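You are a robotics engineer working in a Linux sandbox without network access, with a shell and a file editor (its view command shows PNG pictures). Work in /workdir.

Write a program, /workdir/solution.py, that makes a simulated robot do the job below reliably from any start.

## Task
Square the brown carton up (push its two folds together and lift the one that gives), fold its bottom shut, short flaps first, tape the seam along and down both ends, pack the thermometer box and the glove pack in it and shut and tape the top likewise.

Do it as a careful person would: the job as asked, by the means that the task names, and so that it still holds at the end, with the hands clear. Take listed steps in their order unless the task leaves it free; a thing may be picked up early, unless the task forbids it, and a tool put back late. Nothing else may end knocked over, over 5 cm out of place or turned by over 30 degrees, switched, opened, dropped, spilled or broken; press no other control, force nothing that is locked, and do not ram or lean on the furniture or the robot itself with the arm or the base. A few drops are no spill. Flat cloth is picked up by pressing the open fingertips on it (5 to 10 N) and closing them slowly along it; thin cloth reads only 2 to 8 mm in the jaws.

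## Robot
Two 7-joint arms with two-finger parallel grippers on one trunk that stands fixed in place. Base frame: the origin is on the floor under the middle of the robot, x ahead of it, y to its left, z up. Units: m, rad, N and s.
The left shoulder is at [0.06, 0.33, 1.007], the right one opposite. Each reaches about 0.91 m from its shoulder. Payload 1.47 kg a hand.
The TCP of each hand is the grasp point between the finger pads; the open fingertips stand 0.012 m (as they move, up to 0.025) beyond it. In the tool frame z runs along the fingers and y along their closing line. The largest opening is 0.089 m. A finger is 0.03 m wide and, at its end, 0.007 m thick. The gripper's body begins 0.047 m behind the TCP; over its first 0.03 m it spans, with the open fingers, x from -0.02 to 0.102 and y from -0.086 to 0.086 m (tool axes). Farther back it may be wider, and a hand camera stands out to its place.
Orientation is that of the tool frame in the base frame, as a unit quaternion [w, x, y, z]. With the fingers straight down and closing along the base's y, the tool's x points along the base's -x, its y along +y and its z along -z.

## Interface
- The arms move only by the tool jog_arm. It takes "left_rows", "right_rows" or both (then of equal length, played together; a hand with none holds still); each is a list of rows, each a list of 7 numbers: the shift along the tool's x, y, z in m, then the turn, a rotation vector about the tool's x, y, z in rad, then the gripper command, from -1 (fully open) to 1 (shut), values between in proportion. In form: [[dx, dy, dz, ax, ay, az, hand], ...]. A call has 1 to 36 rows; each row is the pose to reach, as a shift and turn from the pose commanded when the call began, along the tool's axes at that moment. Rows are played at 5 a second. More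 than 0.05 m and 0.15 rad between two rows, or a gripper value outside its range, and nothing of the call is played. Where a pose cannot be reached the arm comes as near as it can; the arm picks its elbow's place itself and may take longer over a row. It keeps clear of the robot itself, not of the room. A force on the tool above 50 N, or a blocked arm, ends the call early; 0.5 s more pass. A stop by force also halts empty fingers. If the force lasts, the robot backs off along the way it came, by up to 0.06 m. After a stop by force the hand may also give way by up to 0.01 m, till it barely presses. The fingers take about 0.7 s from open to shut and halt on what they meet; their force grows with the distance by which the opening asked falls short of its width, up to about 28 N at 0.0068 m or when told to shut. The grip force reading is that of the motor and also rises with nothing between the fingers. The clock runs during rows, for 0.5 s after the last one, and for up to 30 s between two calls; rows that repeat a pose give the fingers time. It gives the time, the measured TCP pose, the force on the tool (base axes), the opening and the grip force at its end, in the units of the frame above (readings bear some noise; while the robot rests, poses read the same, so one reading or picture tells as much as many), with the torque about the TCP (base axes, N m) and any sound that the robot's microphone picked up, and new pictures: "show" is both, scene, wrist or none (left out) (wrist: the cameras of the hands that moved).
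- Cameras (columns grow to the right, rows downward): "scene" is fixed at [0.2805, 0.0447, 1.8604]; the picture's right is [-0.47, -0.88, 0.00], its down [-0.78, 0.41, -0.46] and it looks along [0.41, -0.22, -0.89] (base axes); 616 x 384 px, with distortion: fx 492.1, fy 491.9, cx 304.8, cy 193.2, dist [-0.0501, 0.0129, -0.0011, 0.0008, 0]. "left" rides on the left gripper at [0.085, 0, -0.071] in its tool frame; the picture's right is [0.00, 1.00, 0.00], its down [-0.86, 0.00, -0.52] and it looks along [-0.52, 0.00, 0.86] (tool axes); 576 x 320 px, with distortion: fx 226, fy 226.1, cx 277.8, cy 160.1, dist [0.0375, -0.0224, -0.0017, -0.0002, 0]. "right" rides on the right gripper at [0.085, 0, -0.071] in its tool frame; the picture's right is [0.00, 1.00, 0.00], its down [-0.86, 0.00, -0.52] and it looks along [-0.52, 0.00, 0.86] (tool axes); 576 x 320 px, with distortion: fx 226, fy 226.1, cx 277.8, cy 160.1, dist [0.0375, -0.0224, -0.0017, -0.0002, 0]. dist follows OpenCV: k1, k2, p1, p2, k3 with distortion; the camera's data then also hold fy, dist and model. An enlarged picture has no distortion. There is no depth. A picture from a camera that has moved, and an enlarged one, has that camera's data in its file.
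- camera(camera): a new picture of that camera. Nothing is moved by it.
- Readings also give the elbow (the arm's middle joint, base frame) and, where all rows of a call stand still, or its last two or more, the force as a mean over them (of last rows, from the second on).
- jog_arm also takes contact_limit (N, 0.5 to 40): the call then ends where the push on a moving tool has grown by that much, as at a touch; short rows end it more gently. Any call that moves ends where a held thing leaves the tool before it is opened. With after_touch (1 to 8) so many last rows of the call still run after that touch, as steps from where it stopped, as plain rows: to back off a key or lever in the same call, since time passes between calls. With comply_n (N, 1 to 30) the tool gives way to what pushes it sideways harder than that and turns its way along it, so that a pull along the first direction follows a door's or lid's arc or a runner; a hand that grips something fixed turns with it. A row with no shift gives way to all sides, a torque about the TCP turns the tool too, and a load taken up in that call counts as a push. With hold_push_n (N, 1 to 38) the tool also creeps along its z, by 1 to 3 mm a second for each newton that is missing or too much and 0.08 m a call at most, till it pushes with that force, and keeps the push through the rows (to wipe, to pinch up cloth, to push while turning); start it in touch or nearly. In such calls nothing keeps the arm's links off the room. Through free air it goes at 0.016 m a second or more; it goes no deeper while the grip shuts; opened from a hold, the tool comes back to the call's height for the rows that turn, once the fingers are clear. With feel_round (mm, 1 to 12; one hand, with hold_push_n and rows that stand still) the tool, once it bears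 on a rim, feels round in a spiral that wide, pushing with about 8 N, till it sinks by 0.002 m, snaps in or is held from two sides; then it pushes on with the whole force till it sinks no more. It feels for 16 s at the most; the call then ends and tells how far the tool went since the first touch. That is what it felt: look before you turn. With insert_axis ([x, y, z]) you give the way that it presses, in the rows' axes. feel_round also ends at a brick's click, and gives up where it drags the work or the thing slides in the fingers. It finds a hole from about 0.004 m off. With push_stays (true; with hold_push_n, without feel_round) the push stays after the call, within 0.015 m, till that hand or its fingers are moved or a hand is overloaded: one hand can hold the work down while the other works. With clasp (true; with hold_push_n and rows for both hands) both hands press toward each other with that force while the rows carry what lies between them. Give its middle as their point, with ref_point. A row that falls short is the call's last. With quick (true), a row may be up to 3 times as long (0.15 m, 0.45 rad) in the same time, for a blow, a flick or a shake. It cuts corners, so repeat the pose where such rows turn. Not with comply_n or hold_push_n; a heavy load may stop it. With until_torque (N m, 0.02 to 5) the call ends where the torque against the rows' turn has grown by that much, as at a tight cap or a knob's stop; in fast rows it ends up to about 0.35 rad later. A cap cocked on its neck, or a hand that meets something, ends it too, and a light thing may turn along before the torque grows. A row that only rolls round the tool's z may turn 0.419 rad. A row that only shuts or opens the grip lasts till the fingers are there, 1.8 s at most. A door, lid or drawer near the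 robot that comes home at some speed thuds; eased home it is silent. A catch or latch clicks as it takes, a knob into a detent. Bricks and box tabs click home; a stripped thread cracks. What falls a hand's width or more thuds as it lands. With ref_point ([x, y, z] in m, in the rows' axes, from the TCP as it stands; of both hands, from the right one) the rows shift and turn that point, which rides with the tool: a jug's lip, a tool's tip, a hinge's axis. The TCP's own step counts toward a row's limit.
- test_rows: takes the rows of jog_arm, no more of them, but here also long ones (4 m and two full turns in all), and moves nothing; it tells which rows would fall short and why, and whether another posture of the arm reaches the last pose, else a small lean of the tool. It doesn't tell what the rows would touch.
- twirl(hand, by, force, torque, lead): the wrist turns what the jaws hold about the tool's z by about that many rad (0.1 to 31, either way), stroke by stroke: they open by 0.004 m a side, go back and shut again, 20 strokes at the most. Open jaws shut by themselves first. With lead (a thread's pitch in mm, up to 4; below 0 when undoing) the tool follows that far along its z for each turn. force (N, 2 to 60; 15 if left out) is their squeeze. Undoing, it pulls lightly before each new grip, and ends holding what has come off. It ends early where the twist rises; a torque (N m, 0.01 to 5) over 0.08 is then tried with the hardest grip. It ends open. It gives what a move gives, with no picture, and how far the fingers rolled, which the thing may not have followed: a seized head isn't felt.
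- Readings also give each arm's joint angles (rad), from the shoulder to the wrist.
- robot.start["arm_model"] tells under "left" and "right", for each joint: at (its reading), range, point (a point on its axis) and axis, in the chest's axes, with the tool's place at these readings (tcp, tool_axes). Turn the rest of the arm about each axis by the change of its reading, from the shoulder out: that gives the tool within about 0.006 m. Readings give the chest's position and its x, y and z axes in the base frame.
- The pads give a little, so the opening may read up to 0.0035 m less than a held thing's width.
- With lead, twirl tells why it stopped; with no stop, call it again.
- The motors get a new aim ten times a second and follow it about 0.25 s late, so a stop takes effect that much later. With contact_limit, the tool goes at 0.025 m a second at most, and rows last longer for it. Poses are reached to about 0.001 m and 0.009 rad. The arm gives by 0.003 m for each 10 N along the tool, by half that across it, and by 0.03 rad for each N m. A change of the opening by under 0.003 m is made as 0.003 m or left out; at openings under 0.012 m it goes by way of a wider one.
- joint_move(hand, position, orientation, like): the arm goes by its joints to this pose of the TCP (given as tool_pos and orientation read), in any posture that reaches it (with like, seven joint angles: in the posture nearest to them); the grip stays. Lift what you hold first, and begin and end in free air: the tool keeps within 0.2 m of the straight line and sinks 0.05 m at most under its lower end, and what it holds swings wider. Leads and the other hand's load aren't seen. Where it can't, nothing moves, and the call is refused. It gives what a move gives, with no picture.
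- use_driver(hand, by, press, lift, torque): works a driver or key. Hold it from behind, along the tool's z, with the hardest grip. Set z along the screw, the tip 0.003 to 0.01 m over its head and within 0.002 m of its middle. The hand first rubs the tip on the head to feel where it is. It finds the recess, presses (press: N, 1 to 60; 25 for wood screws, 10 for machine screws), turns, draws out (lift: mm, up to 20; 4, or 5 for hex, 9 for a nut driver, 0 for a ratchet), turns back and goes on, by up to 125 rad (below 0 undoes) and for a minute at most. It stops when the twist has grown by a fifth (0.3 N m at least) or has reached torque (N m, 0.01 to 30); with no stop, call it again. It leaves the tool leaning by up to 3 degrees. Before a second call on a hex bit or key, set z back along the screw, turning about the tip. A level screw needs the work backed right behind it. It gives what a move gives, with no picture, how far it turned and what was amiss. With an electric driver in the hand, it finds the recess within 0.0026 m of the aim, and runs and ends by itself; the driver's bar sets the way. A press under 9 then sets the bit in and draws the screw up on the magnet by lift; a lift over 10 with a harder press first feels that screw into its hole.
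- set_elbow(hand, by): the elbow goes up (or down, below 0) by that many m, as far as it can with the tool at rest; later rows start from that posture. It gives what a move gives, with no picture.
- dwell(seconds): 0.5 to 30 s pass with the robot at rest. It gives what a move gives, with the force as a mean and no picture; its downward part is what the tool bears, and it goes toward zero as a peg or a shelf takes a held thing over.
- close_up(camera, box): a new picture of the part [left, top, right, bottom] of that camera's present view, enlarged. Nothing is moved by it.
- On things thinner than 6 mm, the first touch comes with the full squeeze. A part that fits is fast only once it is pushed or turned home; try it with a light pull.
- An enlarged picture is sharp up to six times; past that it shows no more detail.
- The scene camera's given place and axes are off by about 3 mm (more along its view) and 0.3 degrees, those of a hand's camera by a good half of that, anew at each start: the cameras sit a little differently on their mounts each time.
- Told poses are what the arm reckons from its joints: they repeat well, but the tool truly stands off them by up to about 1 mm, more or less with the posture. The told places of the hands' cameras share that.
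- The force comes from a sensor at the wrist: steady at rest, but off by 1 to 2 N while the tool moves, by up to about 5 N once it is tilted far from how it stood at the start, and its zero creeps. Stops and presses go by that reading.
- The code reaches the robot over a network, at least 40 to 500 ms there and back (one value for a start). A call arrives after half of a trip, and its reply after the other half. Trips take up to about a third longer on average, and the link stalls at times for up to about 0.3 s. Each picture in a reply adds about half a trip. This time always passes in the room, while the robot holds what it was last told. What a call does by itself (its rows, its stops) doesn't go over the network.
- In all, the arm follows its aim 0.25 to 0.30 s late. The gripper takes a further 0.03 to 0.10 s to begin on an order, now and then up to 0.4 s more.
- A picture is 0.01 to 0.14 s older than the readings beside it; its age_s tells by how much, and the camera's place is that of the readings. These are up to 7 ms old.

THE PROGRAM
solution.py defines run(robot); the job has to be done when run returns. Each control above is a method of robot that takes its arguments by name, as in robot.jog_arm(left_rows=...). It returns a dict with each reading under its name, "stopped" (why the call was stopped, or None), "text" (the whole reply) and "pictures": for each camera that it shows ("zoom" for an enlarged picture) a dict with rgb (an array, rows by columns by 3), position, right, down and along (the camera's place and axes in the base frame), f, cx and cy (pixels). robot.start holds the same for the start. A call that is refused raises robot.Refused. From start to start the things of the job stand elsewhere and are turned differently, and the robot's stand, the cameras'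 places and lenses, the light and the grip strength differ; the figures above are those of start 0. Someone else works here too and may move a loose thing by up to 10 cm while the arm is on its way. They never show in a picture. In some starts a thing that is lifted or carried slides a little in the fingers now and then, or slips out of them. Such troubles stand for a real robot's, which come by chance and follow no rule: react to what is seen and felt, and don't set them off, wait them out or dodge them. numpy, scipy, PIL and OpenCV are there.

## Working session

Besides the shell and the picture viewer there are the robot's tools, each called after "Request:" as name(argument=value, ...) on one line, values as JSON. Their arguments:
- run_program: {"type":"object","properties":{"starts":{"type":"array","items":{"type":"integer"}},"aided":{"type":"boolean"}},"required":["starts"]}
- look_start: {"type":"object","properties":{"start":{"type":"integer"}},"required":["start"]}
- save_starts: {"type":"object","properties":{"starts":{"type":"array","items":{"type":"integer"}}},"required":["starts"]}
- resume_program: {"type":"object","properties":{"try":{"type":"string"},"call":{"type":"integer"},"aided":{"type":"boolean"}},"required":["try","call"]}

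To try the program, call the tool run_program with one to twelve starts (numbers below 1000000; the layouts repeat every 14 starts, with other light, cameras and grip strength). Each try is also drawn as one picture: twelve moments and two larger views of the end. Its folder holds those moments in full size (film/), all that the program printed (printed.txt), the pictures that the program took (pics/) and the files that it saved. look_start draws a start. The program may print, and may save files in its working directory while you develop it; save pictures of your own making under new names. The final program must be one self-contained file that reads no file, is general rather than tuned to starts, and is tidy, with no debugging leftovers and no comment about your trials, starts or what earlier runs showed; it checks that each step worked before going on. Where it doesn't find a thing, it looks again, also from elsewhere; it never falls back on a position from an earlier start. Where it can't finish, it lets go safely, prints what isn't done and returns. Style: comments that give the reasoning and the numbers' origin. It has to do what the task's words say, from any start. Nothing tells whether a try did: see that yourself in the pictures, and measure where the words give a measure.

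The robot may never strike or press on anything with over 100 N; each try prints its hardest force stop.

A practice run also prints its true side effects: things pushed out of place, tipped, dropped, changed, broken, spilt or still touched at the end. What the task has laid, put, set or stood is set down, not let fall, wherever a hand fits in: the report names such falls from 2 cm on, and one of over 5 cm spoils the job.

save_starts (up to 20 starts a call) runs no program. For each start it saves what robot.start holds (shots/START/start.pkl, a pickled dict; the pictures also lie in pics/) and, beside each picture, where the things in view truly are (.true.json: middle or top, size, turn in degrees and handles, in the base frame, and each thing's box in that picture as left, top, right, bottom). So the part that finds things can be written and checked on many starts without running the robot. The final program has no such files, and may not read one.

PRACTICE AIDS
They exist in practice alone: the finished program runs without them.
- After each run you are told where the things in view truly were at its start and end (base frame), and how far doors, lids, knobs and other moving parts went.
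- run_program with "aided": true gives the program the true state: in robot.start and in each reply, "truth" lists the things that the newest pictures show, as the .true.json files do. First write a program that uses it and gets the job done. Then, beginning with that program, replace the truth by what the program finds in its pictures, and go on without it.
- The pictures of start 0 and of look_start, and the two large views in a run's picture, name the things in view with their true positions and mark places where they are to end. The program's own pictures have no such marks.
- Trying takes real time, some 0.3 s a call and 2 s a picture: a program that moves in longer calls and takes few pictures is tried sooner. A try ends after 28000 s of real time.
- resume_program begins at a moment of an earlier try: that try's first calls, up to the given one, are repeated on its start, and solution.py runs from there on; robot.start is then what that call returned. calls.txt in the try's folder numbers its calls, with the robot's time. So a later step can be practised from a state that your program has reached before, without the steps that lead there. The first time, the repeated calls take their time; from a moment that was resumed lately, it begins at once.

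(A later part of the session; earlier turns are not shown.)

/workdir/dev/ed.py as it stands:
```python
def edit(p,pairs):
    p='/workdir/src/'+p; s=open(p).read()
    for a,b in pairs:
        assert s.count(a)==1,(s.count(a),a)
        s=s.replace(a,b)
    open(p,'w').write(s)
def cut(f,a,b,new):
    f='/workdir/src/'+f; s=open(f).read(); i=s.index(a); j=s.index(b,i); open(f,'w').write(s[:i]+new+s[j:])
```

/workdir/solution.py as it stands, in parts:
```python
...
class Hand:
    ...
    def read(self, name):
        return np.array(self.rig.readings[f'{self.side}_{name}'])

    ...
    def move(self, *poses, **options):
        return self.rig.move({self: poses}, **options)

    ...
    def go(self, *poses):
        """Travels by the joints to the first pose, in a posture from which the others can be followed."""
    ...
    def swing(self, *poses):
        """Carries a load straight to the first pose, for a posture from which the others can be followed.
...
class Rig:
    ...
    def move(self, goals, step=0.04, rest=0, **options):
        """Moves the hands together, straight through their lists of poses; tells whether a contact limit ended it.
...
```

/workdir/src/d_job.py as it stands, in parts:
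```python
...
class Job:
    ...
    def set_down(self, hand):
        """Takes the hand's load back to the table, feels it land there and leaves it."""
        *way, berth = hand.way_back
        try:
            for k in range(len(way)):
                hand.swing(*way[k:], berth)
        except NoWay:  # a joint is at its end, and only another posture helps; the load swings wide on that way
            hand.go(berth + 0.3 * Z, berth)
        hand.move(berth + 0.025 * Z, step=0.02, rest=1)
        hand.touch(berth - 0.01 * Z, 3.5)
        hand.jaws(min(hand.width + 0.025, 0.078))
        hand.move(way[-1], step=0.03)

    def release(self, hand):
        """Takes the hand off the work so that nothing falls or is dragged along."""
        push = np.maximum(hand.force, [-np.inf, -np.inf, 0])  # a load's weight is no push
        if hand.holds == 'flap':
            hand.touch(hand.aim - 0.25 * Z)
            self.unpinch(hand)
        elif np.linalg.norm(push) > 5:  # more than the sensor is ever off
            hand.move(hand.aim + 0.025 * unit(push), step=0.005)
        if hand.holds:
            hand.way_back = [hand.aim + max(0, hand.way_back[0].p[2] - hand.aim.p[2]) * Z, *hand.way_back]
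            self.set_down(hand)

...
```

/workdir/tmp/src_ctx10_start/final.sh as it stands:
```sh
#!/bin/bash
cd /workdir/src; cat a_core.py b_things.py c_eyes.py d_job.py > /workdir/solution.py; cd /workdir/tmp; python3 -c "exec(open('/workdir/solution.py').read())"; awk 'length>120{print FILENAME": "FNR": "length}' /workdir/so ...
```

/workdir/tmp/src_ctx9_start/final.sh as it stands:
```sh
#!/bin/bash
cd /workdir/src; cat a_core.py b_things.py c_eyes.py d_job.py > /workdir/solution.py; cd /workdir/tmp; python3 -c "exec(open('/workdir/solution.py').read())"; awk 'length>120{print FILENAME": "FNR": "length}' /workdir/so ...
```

Request:
run_program(starts=[157,124,161,162,163,164], aided=true)

```text
start 157: the program ran to its end; ended at 998 s after 417 calls; force stops 0; side effects: none; picture: runs/090_start157/film.png
truly, at the start (base frame, m): thermometer box middle [0.724, -0.011, 0.74], turned 2.0 degrees; brown carton inside top [0.661, -0.183, 0.793], turned -117.0 degrees; glove pack middle [0.624, 0.112, 0.739], turned 0.0 degrees; brown carton back bottom flap middle [0.561, -0.289, 0.731], turned to 0.0 degrees (shut 90.0, open 0.0); brown carton right bottom flap middle [0.548, -0.322, 0.724], turned to -0.0 degrees (shut 90.0, open 0.0); brown carton right wall middle [0.622, -0.359, 0.724], turned to 2.0 degrees (shut 90.0, open 0.0); brown carton back wall middle [0.638, -0.328, 0.731], turned to 178.0 degrees (shut 90.0, open 0.0); pleated filter middle [0.65, 0.335, 0.731], turned 180.0 degrees; brown carton front bottom flap middle [0.624, -0.164, 0.722], turned to 0.0 degrees (shut 90.0, open 0.0); brown carton left bottom flap middle [0.643, -0.134, 0.728], turned to 0.0 degrees (shut 90.0, open 0.0); brown carton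 right top flap middle [0.695, -0.396, 0.724], turned to -0.0 degrees (shut 90.0, open 0.0); brown carton back top flap middle [0.715, -0.367, 0.731], turned to 0.0 degrees (shut 90.0, open 0.0)
truly, at the end (base frame, m): brown carton middle [0.626, -0.117, 0.772], turned -22.0 degrees; brown carton back top flap middle [0.59, -0.219, 0.823], turned to 90.1 degrees (shut 90.0, open 0.0); brown carton left top flap middle [0.536, -0.156, 0.819], turned to 89.9 degrees (shut 90.0, open 0.0); brown carton back wall middle [0.577, -0.252, 0.772], turned to 92.1 degrees (shut 90.0, open 0.0); brown carton left wall middle [0.502, -0.144, 0.772], turned to 87.9 degrees (shut 90.0, open 0.0)
truly, parts that move: brown carton back bottom flap turns from 90 (shut) to 0 (open) degrees: 0 at the start, -5 to 90.3 on the way, 90 at the end; brown carton right bottom flap turns from 90 (shut) to 0 (open) degrees: -0 at the start, -0 to 93.6 on the way, 89.7 at the end; brown carton right wall turns from 90 (shut) to 0 (open) degrees: 2 at the start, 2 to 102.9 on the way, 87.9 at the end; brown carton back wall turns from 90 (shut) to 0 (open) degrees: 178 at the start, 77.1 to 178 on the way, 92.1 at the end; brown carton front bottom flap turns from 90 (shut) to 0 (open) degrees: 0 at the start, -4.1 to 90.3 on the way, 90 at the end; brown carton left bottom flap turns from 90 (shut) to 0 (open) degrees: 0 at the start, 0 to 94.3 on the way, 89.7 at the end; brown carton right top flap turns from 90 (shut) to 0 (open) degrees: -0 at the start, -0 to 92.9 on the way, 89.9 at the end; brown carton back top flap turns from 90 (shut) to 0 (open) degrees: 0 at the start, -51.8 to 90.3 on the way, 90.1 at the end
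STEPS 98 215s 240 279 311 417ss 417

start 124: the program ran to its end; ended at 1208 s after 443 calls; force stops 0; side effects: none; picture: runs/090_start124/film.png
truly, at the start (base frame, m): brown carton middle [0.673, -0.177, 0.722], turned -89.0 degrees; thermometer box middle [0.717, -0.015, 0.74], turned -2.0 degrees; brown carton inside top [0.628, -0.178, 0.793], turned -89.0 degrees; glove pack middle [0.607, 0.127, 0.739], turned 5.0 degrees; pleated filter middle [0.65, 0.25, 0.731], turned 180.0 degrees; pleated filter middle [0.65, 0.335, 0.731], turned 180.0 degrees; filter cover middle [0.745, 0.243, 0.732], turned 180.0 degrees; filter cover middle [0.745, 0.335, 0.732], turned 180.0 degrees; brown carton front bottom flap middle [0.586, -0.178, 0.722], turned to 0.0 degrees (shut 90.0, open 0.0); brown carton left bottom flap middle [0.589, -0.143, 0.728], turned to 0.0 degrees (shut 90.0, open 0.0); brown carton back bottom flap middle [0.589, -0.318, 0.731], turned to 0.0 degrees (shut 90.0, open 0.0); outlet cover middle [0.835, 0.33, 0.731], turned 180.0 degrees; brown carton left wall middle [0.672, -0.142, 0.728], turned to 2.0 degrees (shut 90.0, open 0.0); brown carton back wall middle [0.675, -0.317, 0.731], turned to 178.0 degrees (shut 90.0, open 0.0)
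truly, at the end (base frame, m): brown carton middle [0.634, -0.119, 0.772], turned -24.0 degrees; brown carton back top flap middle [0.596, -0.22, 0.823], turned to 90.0 degrees (shut 90.0, open 0.0); brown carton left top flap middle [0.543, -0.156, 0.819], turned to 89.9 degrees (shut 90.0, open 0.0); brown carton back wall middle [0.581, -0.253, 0.772], turned to 92.6 degrees (shut 90.0, open 0.0); brown carton left wall middle [0.51, -0.143, 0.772], turned to 87.4 degrees (shut 90.0, open 0.0)
truly, parts that move: brown carton front bottom flap turns from 90 (shut) to 0 (open) degrees: 0 at the start, -3.8 to 90.3 on the way, 90 at the end; brown carton left bottom flap turns from 90 (shut) to 0 (open) degrees: 0 at the start, 0 to 94.2 on the way, 89.7 at the end; brown carton back bottom flap turns from 90 (shut) to 0 (open) degrees: 0 at the start, -5 to 90.1 on the way, 90 at the end; brown carton left wall turns from 90 (shut) to 0 (open) degrees: 2 at the start, 2 to 103.6 on the way, 87.4 at the end; brown carton back wall turns from 90 (shut) to 0 (open) degrees: 178 at the start, 76.4 to 178 on the way, 92.6 at the end; brown carton back top flap turns from 90 (shut) to 0 (open) degrees: 0 at the start, -52.1 to 90.3 on the way, 90 at the end; brown carton left top flap turns from 90 (shut) to 0 (open) degrees: 0 at the start, -1.5 to 93.4 on the way, 89.9 at the end; brown carton front top flap turns from 90 (shut) to 0 (open) degrees: 0 at the start, -49.4 to 90.3 on the way, 90.3 at the end
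While trying to shut and tape its top: the tape gun has slipped out of the right hand 359 f:1629 shut:1087 tape:1258
STEPS 108 206s 230 267 295 443tss 443

start 161: the program ran to its end; ended at 1035 s after 418 calls; force stops 0; side effects: none; picture: runs/090_start161/film.png
truly, at the start (base frame, m): brown carton middle [0.67, -0.139, 0.722], turned -87.0 degrees; thermometer box middle [0.728, 0.04, 0.74], turned 4.0 degrees; brown carton inside top [0.626, -0.141, 0.793], turned -87.0 degrees; glove pack middle [0.642, 0.145, 0.739], turned -11.0 degrees; pleated filter middle [0.65, 0.25, 0.731], turned 180.0 degrees; pleated filter middle [0.65, 0.335, 0.731], turned 180.0 degrees; filter cover middle [0.745, 0.243, 0.732], turned 180.0 degrees; brown carton front bottom flap middle [0.584, -0.143, 0.722], turned to 0.0 degrees (shut 90.0, open 0.0); brown carton left bottom flap middle [0.586, -0.108, 0.728], turned to 0.0 degrees (shut 90.0, open 0.0); brown carton back bottom flap middle [0.59, -0.283, 0.731], turned to 0.0 degrees (shut 90.0, open 0.0); filter cover middle [0.745, 0.335, 0.732], turned 180.0 degrees; brown carton left wall middle [0.669, -0.104, 0.728], turned to 2.0 degrees (shut 90.0, open 0.0); brown carton back wall middle [0.677, -0.279, 0.731], turned to 178.0 degrees (shut 90.0, open 0.0); outlet cover middle [0.835, 0.33, 0.731], turned 180.0 degrees
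truly, at the end (base frame, m): brown carton middle [0.631, -0.107, 0.772], turned -26.0 degrees; brown carton back top flap middle [0.59, -0.206, 0.823], turned to 90.1 degrees (shut 90.0, open 0.0); brown carton back wall middle [0.575, -0.239, 0.772], turned to 92.7 degrees (shut 90.0, open 0.0); brown carton left top flap middle [0.539, -0.14, 0.819], turned to 89.9 degrees (shut 90.0, open 0.0); brown carton left wall middle [0.506, -0.126, 0.772], turned to 87.3 degrees (shut 90.0, open 0.0)
truly, parts that move: brown carton front bottom flap turns from 90 (shut) to 0 (open) degrees: 0 at the start, -3.5 to 90.3 on the way, 90 at the end; brown carton left bottom flap turns from 90 (shut) to 0 (open) degrees: 0 at the start, 0 to 94 on the way, 89.7 at the end; brown carton back bottom flap turns from 90 (shut) to 0 (open) degrees: 0 at the start, -5.2 to 90.3 on the way, 90 at the end; brown carton left wall turns from 90 (shut) to 0 (open) degrees: 2 at the start, 2 to 103.9 on the way, 87.3 at the end; brown carton back wall turns from 90 (shut) to 0 (open) degrees: 178 at the start, 76.1 to 178 on the way, 92.7 at the end; brown carton back top flap turns from 90 (shut) to 0 (open) degrees: 0 at the start, -51.9 to 90.3 on the way, 90.1 at the end; brown carton front top flap turns from 90 (shut) to 0 (open) degrees: 0 at the start, -50.2 to 90.3 on the way, 90.2 at the end; brown carton left top flap turns from 90 (shut) to 0 (open) degrees: 0 at the start, -0.8 to 93.2 on the way, 89.9 at the end
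STEPS 109 209s 252 290 318 418ss 418

start 162: the program ran to its end; ended at 1198 s after 446 calls; force stops 0; side effects: none; picture: runs/090_start162/film.png
truly, at the start (base frame, m): thermometer box middle [0.79, 0.02, 0.74], turned 9.0 degrees; brown carton inside top [0.642, -0.146, 0.793], turned -102.0 degrees; glove pack middle [0.709, 0.128, 0.739], turned -3.0 degrees; brown carton back bottom flap middle [0.572, -0.274, 0.731], turned to 0.0 degrees (shut 90.0, open 0.0); brown carton back wall middle [0.657, -0.292, 0.731], turned to 178.0 degrees (shut 90.0, open 0.0); brown carton back top flap middle [0.741, -0.31, 0.731], turned to 0.0 degrees (shut 90.0, open 0.0); brown carton front bottom flap middle [0.601, -0.137, 0.722], turned to 0.0 degrees (shut 90.0, open 0.0); brown carton left bottom flap middle [0.612, -0.104, 0.728], turned to 0.0 degrees (shut 90.0, open 0.0); brown carton left wall middle [0.693, -0.121, 0.728], turned to 2.0 degrees (shut 90.0, open 0.0); brown carton front top flap middle [0.77, -0.173, 0.722], turned to 0.0 degrees (shut 90.0, open 0.0); brown carton left top flap middle [0.774, -0.138, 0.728], turned to 0.0 degrees (shut 90.0, open 0.0); red tape gun middle [0.736, -0.562, 0.749], turned -5.0 degrees; pleated filter middle [0.65, 0.335, 0.731], turned 180.0 degrees
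truly, at the end (base frame, m): brown carton middle [0.639, -0.121, 0.772], turned -25.0 degrees; brown carton back top flap middle [0.598, -0.221, 0.823], turned to 90.1 degrees (shut 90.0, open 0.0); brown carton back wall middle [0.583, -0.254, 0.772], turned to 92.3 degrees (shut 90.0, open 0.0); brown carton left top flap middle [0.547, -0.156, 0.819], turned to 89.9 degrees (shut 90.0, open 0.0); brown carton left wall middle [0.514, -0.143, 0.772], turned to 87.7 degrees (shut 90.0, open 0.0)
truly, parts that move: brown carton back bottom flap turns from 90 (shut) to 0 (open) degrees: 0 at the start, -4.9 to 90.3 on the way, 90 at the end; brown carton back wall turns from 90 (shut) to 0 (open) degrees: 178 at the start, 75.8 to 178 on the way, 92.3 at the end; brown carton back top flap turns from 90 (shut) to 0 (open) degrees: 0 at the start, -52.5 to 90.3 on the way, 90.1 at the end; brown carton front bottom flap turns from 90 (shut) to 0 (open) degrees: 0 at the start, -3.7 to 90.3 on the way, 90 at the end; brown carton left bottom flap turns from 90 (shut) to 0 (open) degrees: 0 at the start, 0 to 94.5 on the way, 89.7 at the end; brown carton left wall turns from 90 (shut) to 0 (open) degrees: 2 at the start, 2 to 104.2 on the way, 87.7 at the end; brown carton front top flap turns from 90 (shut) to 0 (open) degrees: 0 at the start, -49.8 to 90.3 on the way, 90.2 at the end; brown carton left top flap turns from 90 (shut) to 0 (open) degrees: 0 at the start, -1 to 93.9 on the way, 89.9 at the end
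While trying to shut and tape its bottom: the tape gun has slipped out of the right hand 192 f:1629 shut:1090 set_down:1515
While trying to pack the thermometer box: the thermometer box has slipped out of the left hand 247 f:1629 <lambda>:911 put_in:1384
STEPS 108 203st 227 278 306 446ss 446

start 163: the program ran to its end; ended at 1029 s after 402 calls; force stops 0; side effects: none; picture: runs/090_start163/film.png
truly, at the start (base frame, m): brown carton middle [0.66, -0.184, 0.722], turned -70.0 degrees; thermometer box middle [0.758, 0.02, 0.74], turned -20.0 degrees; brown carton inside top [0.618, -0.199, 0.793], turned -70.0 degrees; glove pack middle [0.666, 0.139, 0.739], turned -11.0 degrees; brown carton back bottom flap middle [0.626, -0.344, 0.731], turned to 0.0 degrees (shut 90.0, open 0.0); brown carton front bottom flap middle [0.579, -0.213, 0.722], turned to 0.0 degrees (shut 90.0, open 0.0); pleated filter middle [0.7, 0.25, 0.731], turned 180.0 degrees; brown carton left bottom flap middle [0.571, -0.178, 0.728], turned to 0.0 degrees (shut 90.0, open 0.0); brown carton back wall middle [0.707, -0.315, 0.731], turned to 178.0 degrees (shut 90.0, open 0.0); pleated filter middle [0.7, 0.335, 0.731], turned 180.0 degrees; brown carton left wall middle [0.648, -0.15, 0.728], turned to 2.0 degrees (shut 90.0, open 0.0); filter cover middle [0.795, 0.243, 0.732], turned 180.0 degrees; brown carton back top flap middle [0.789, -0.286, 0.731], turned to 0.0 degrees (shut 90.0, open 0.0); filter cover middle [0.795, 0.335, 0.732], turned 180.0 degrees; brown carton front top flap middle [0.742, -0.154, 0.722], turned to 0.0 degrees (shut 90.0, open 0.0); brown carton left top flap middle [0.726, -0.123, 0.728], turned to 0.0 degrees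 (shut 90.0, open 0.0)
truly, at the end (base frame, m): brown carton middle [0.655, -0.113, 0.772], turned -21.0 degrees; brown carton back top flap middle [0.622, -0.216, 0.823], turned to 90.1 degrees (shut 90.0, open 0.0); brown carton left top flap middle [0.566, -0.154, 0.819], turned to 89.9 degrees (shut 90.0, open 0.0); brown carton back wall middle [0.609, -0.249, 0.772], turned to 92.7 degrees (shut 90.0, open 0.0); brown carton left wall middle [0.532, -0.142, 0.772], turned to 87.3 degrees (shut 90.0, open 0.0)
truly, parts that move: brown carton back bottom flap turns from 90 (shut) to 0 (open) degrees: 0 at the start, -5.4 to 90.3 on the way, 90 at the end; brown carton front bottom flap turns from 90 (shut) to 0 (open) degrees: 0 at the start, -3.6 to 90.3 on the way, 90 at the end; brown carton left bottom flap turns from 90 (shut) to 0 (open) degrees: 0 at the start, 0 to 94 on the way, 89.7 at the end; brown carton back wall turns from 90 (shut) to 0 (open) degrees: 178 at the start, 75.1 to 178 on the way, 92.7 at the end; brown carton left wall turns from 90 (shut) to 0 (open) degrees: 2 at the start, 2 to 104.9 on the way, 87.3 at the end; brown carton back top flap turns from 90 (shut) to 0 (open) degrees: 0 at the start, -52.6 to 90.3 on the way, 90.1 at the end; brown carton front top flap turns from 90 (shut) to 0 (open) degrees: 0 at the start, -48.4 to 90.3 on the way, 90.2 at the end; brown carton left top flap turns from 90 (shut) to 0 (open) degrees: 0 at the start, 0 to 92.9 on the way, 89.9 at the end
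STEPS 110 211s 236 273 301 402ss 402

start 164: the program ran to its end; ended at 954 s after 398 calls; force stops 0; side effects: none; picture: runs/090_start164/film.png
truly, at the start (base frame, m): brown carton middle [0.604, -0.16, 0.722], turned -90.0 degrees; thermometer box middle [0.718, 0.023, 0.74], turned 9.0 degrees; brown carton inside top [0.56, -0.16, 0.793], turned -90.0 degrees; glove pack middle [0.602, 0.13, 0.739], turned 18.0 degrees; brown carton back bottom flap middle [0.517, -0.3, 0.731], turned to 0.0 degrees (shut 90.0, open 0.0); brown carton back wall middle [0.604, -0.3, 0.731], turned to 178.0 degrees (shut 90.0, open 0.0); brown carton back top flap middle [0.69, -0.3, 0.731], turned to 0.0 degrees (shut 90.0, open 0.0); brown carton front bottom flap middle [0.518, -0.16, 0.722], turned to 0.0 degrees (shut 90.0, open 0.0); brown carton left bottom flap middle [0.522, -0.125, 0.728], turned to 0.0 degrees (shut 90.0, open 0.0); brown carton left wall middle [0.604, -0.125, 0.728], turned to 2.0 degrees (shut 90.0, open 0.0); brown carton front top flap middle [0.69, -0.16, 0.722], turned to 0.0 degrees (shut 90.0, open 0.0); brown carton left top flap middle [0.687, -0.125, 0.728], turned to 0.0 degrees (shut 90.0, open 0.0); pleated filter middle [0.65, 0.25, 0.731], turned 180.0 degrees; pleated filter middle [0.65, 0.335, 0.731], turned 180.0 degrees; filter cover middle [0.745, 0.243, 0.732], turned 180.0 degrees
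truly, at the end (base frame, m): brown carton middle [0.631, -0.111, 0.772], turned -21.0 degrees; brown carton back top flap middle [0.597, -0.213, 0.823], turned to 90.1 degrees (shut 90.0, open 0.0); brown carton left top flap middle [0.542, -0.151, 0.819], turned to 89.9 degrees (shut 90.0, open 0.0); brown carton back wall middle [0.584, -0.246, 0.772], turned to 92.7 degrees (shut 90.0, open 0.0); brown carton left wall middle [0.508, -0.14, 0.772], turned to 87.3 degrees (shut 90.0, open 0.0)
truly, parts that move: brown carton back bottom flap turns from 90 (shut) to 0 (open) degrees: 0 at the start, -5.5 to 90.3 on the way, 90 at the end; brown carton back wall turns from 90 (shut) to 0 (open) degrees: 178 at the start, 75.1 to 178 on the way, 92.7 at the end; brown carton back top flap turns from 90 (shut) to 0 (open) degrees: 0 at the start, -50.4 to 90.3 on the way, 90.1 at the end; brown carton front bottom flap turns from 90 (shut) to 0 (open) degrees: 0 at the start, -3.5 to 90.3 on the way, 90 at the end; brown carton left bottom flap turns from 90 (shut) to 0 (open) degrees: 0 at the start, 0 to 92.3 on the way, 89.7 at the end; brown carton left wall turns from 90 (shut) to 0 (open) degrees: 2 at the start, 2 to 104.9 on the way, 87.3 at the end; brown carton front top flap turns from 90 (shut) to 0 (open) degrees: 0 at the start, -49 to 90.3 on the way, 90.2 at the end; brown carton left top flap turns from 90 (shut) to 0 (open) degrees: 0 at the start, 0 to 91.6 on the way, 89.9 at the end
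STEPS 108 210s 234 271 299 398ss 398
```

```bash
cd /workdir; python3 - <<'EOF'
exec(open('/workdir/dev/ed.py').read())
edit('d_job.py', [
("""        try:
            for k in range(len(way)):
                hand.swing(*way[k:], berth)
        except NoWay:  # a joint is at its end, and only another posture helps; the load swings wide on that way
            hand.go(berth + 0.3 * Z, berth)
""", """        for k in range(len(way)):
            hand.swing(*way[k:], berth)
"""),
("""            hand.way_back = [hand.aim + max(0, hand.way_back[0].p[2] - hand.aim.p[2]) * Z, *hand.way_back]
""", """            hand.move(hand.aim + max(0, hand.way_back[0].p[2] - hand.aim.p[2]) * Z, step=0.02)
"""),
])
EOF
cd src; sed -n 636,690p d_job.py; ./final.sh; cd ..; grep -n "open(\|truth\|pickle\|import " solution.py; python3 -m pyflakes solution.py 2>/dev/null; cp solution.py tmp/final_v2.py
```

```text
        hand.move(hand.aim + shift, step=0.006, rest=1)
        hand.move(hand.aim + 0.03 * Z, step=0.02)

    def set_down(self, hand):
        """Takes the hand's load back to the table, feels it land there and leaves it."""
        *way, berth = hand.way_back
        for k in range(len(way)):
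            hand.swing(*way[k:], berth)
        hand.move(berth + 0.025 * Z, step=0.02, rest=1)
        hand.touch(berth - 0.01 * Z, 3.5)
        hand.jaws(min(hand.width + 0.025, 0.078))
        hand.move(way[-1], step=0.03)

    def release(self, hand):
        """Takes the hand off the work so that nothing falls or is dragged along."""
        push = np.maximum(hand.force, [-np.inf, -np.inf, 0])  # a load's weight is no push
        if hand.holds == 'flap':
            hand.touch(hand.aim - 0.25 * Z)
            self.unpinch(hand)
        elif np.linalg.norm(push) > 5:  # more than the sensor is ever off
            hand.move(hand.aim + 0.025 * unit(push), step=0.005)
        if hand.holds:
            hand.move(hand.aim + max(0, hand.way_back[0].p[2] - hand.aim.p[2]) * Z, step=0.02)
            self.set_down(hand)

    def let_go(self):
        """Frees and parks both hands, as far as they will go; one with a load comes last."""
        for hand in sorted(self.rig.hands, key=lambda hand: hand.holds not in (None, 'flap')):
            try:
                self.release(hand)
                hand.park()
            except (Trouble, self.rig.robot.Refused) as trouble:
                print(f'While letting go with the {hand.side} hand: {trouble}')


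def run(robot):
    job = Job(robot)
    steps = job.steps()
    for k, (name, step, rounds) in enumerate(steps):
        for _ in range(rounds):
            try:
                if any(hand.holds for hand in job.rig.hands):  # a step begins by opening the hands
                    raise Trouble('a hand has not let go')
                if step():
                    break
            except (Trouble, robot.Refused) as trouble:
                print(f'While trying to {name}: {trouble}')
                job.let_go()
        else:
            print('Not done:', '; '.join(name for name, _, _ in steps[k:]))
            break
    job.let_go()
9:import itertools
10:import math
11:import re
12:from typing import NamedTuple
14:import cv2
15:import numpy as np
16:from scipy.linalg import block_diag
17:from scipy.ndimage import binary_fill_holes
18:from scipy.optimize import nnls
19:from scipy.spatial.transform import Rotation
```

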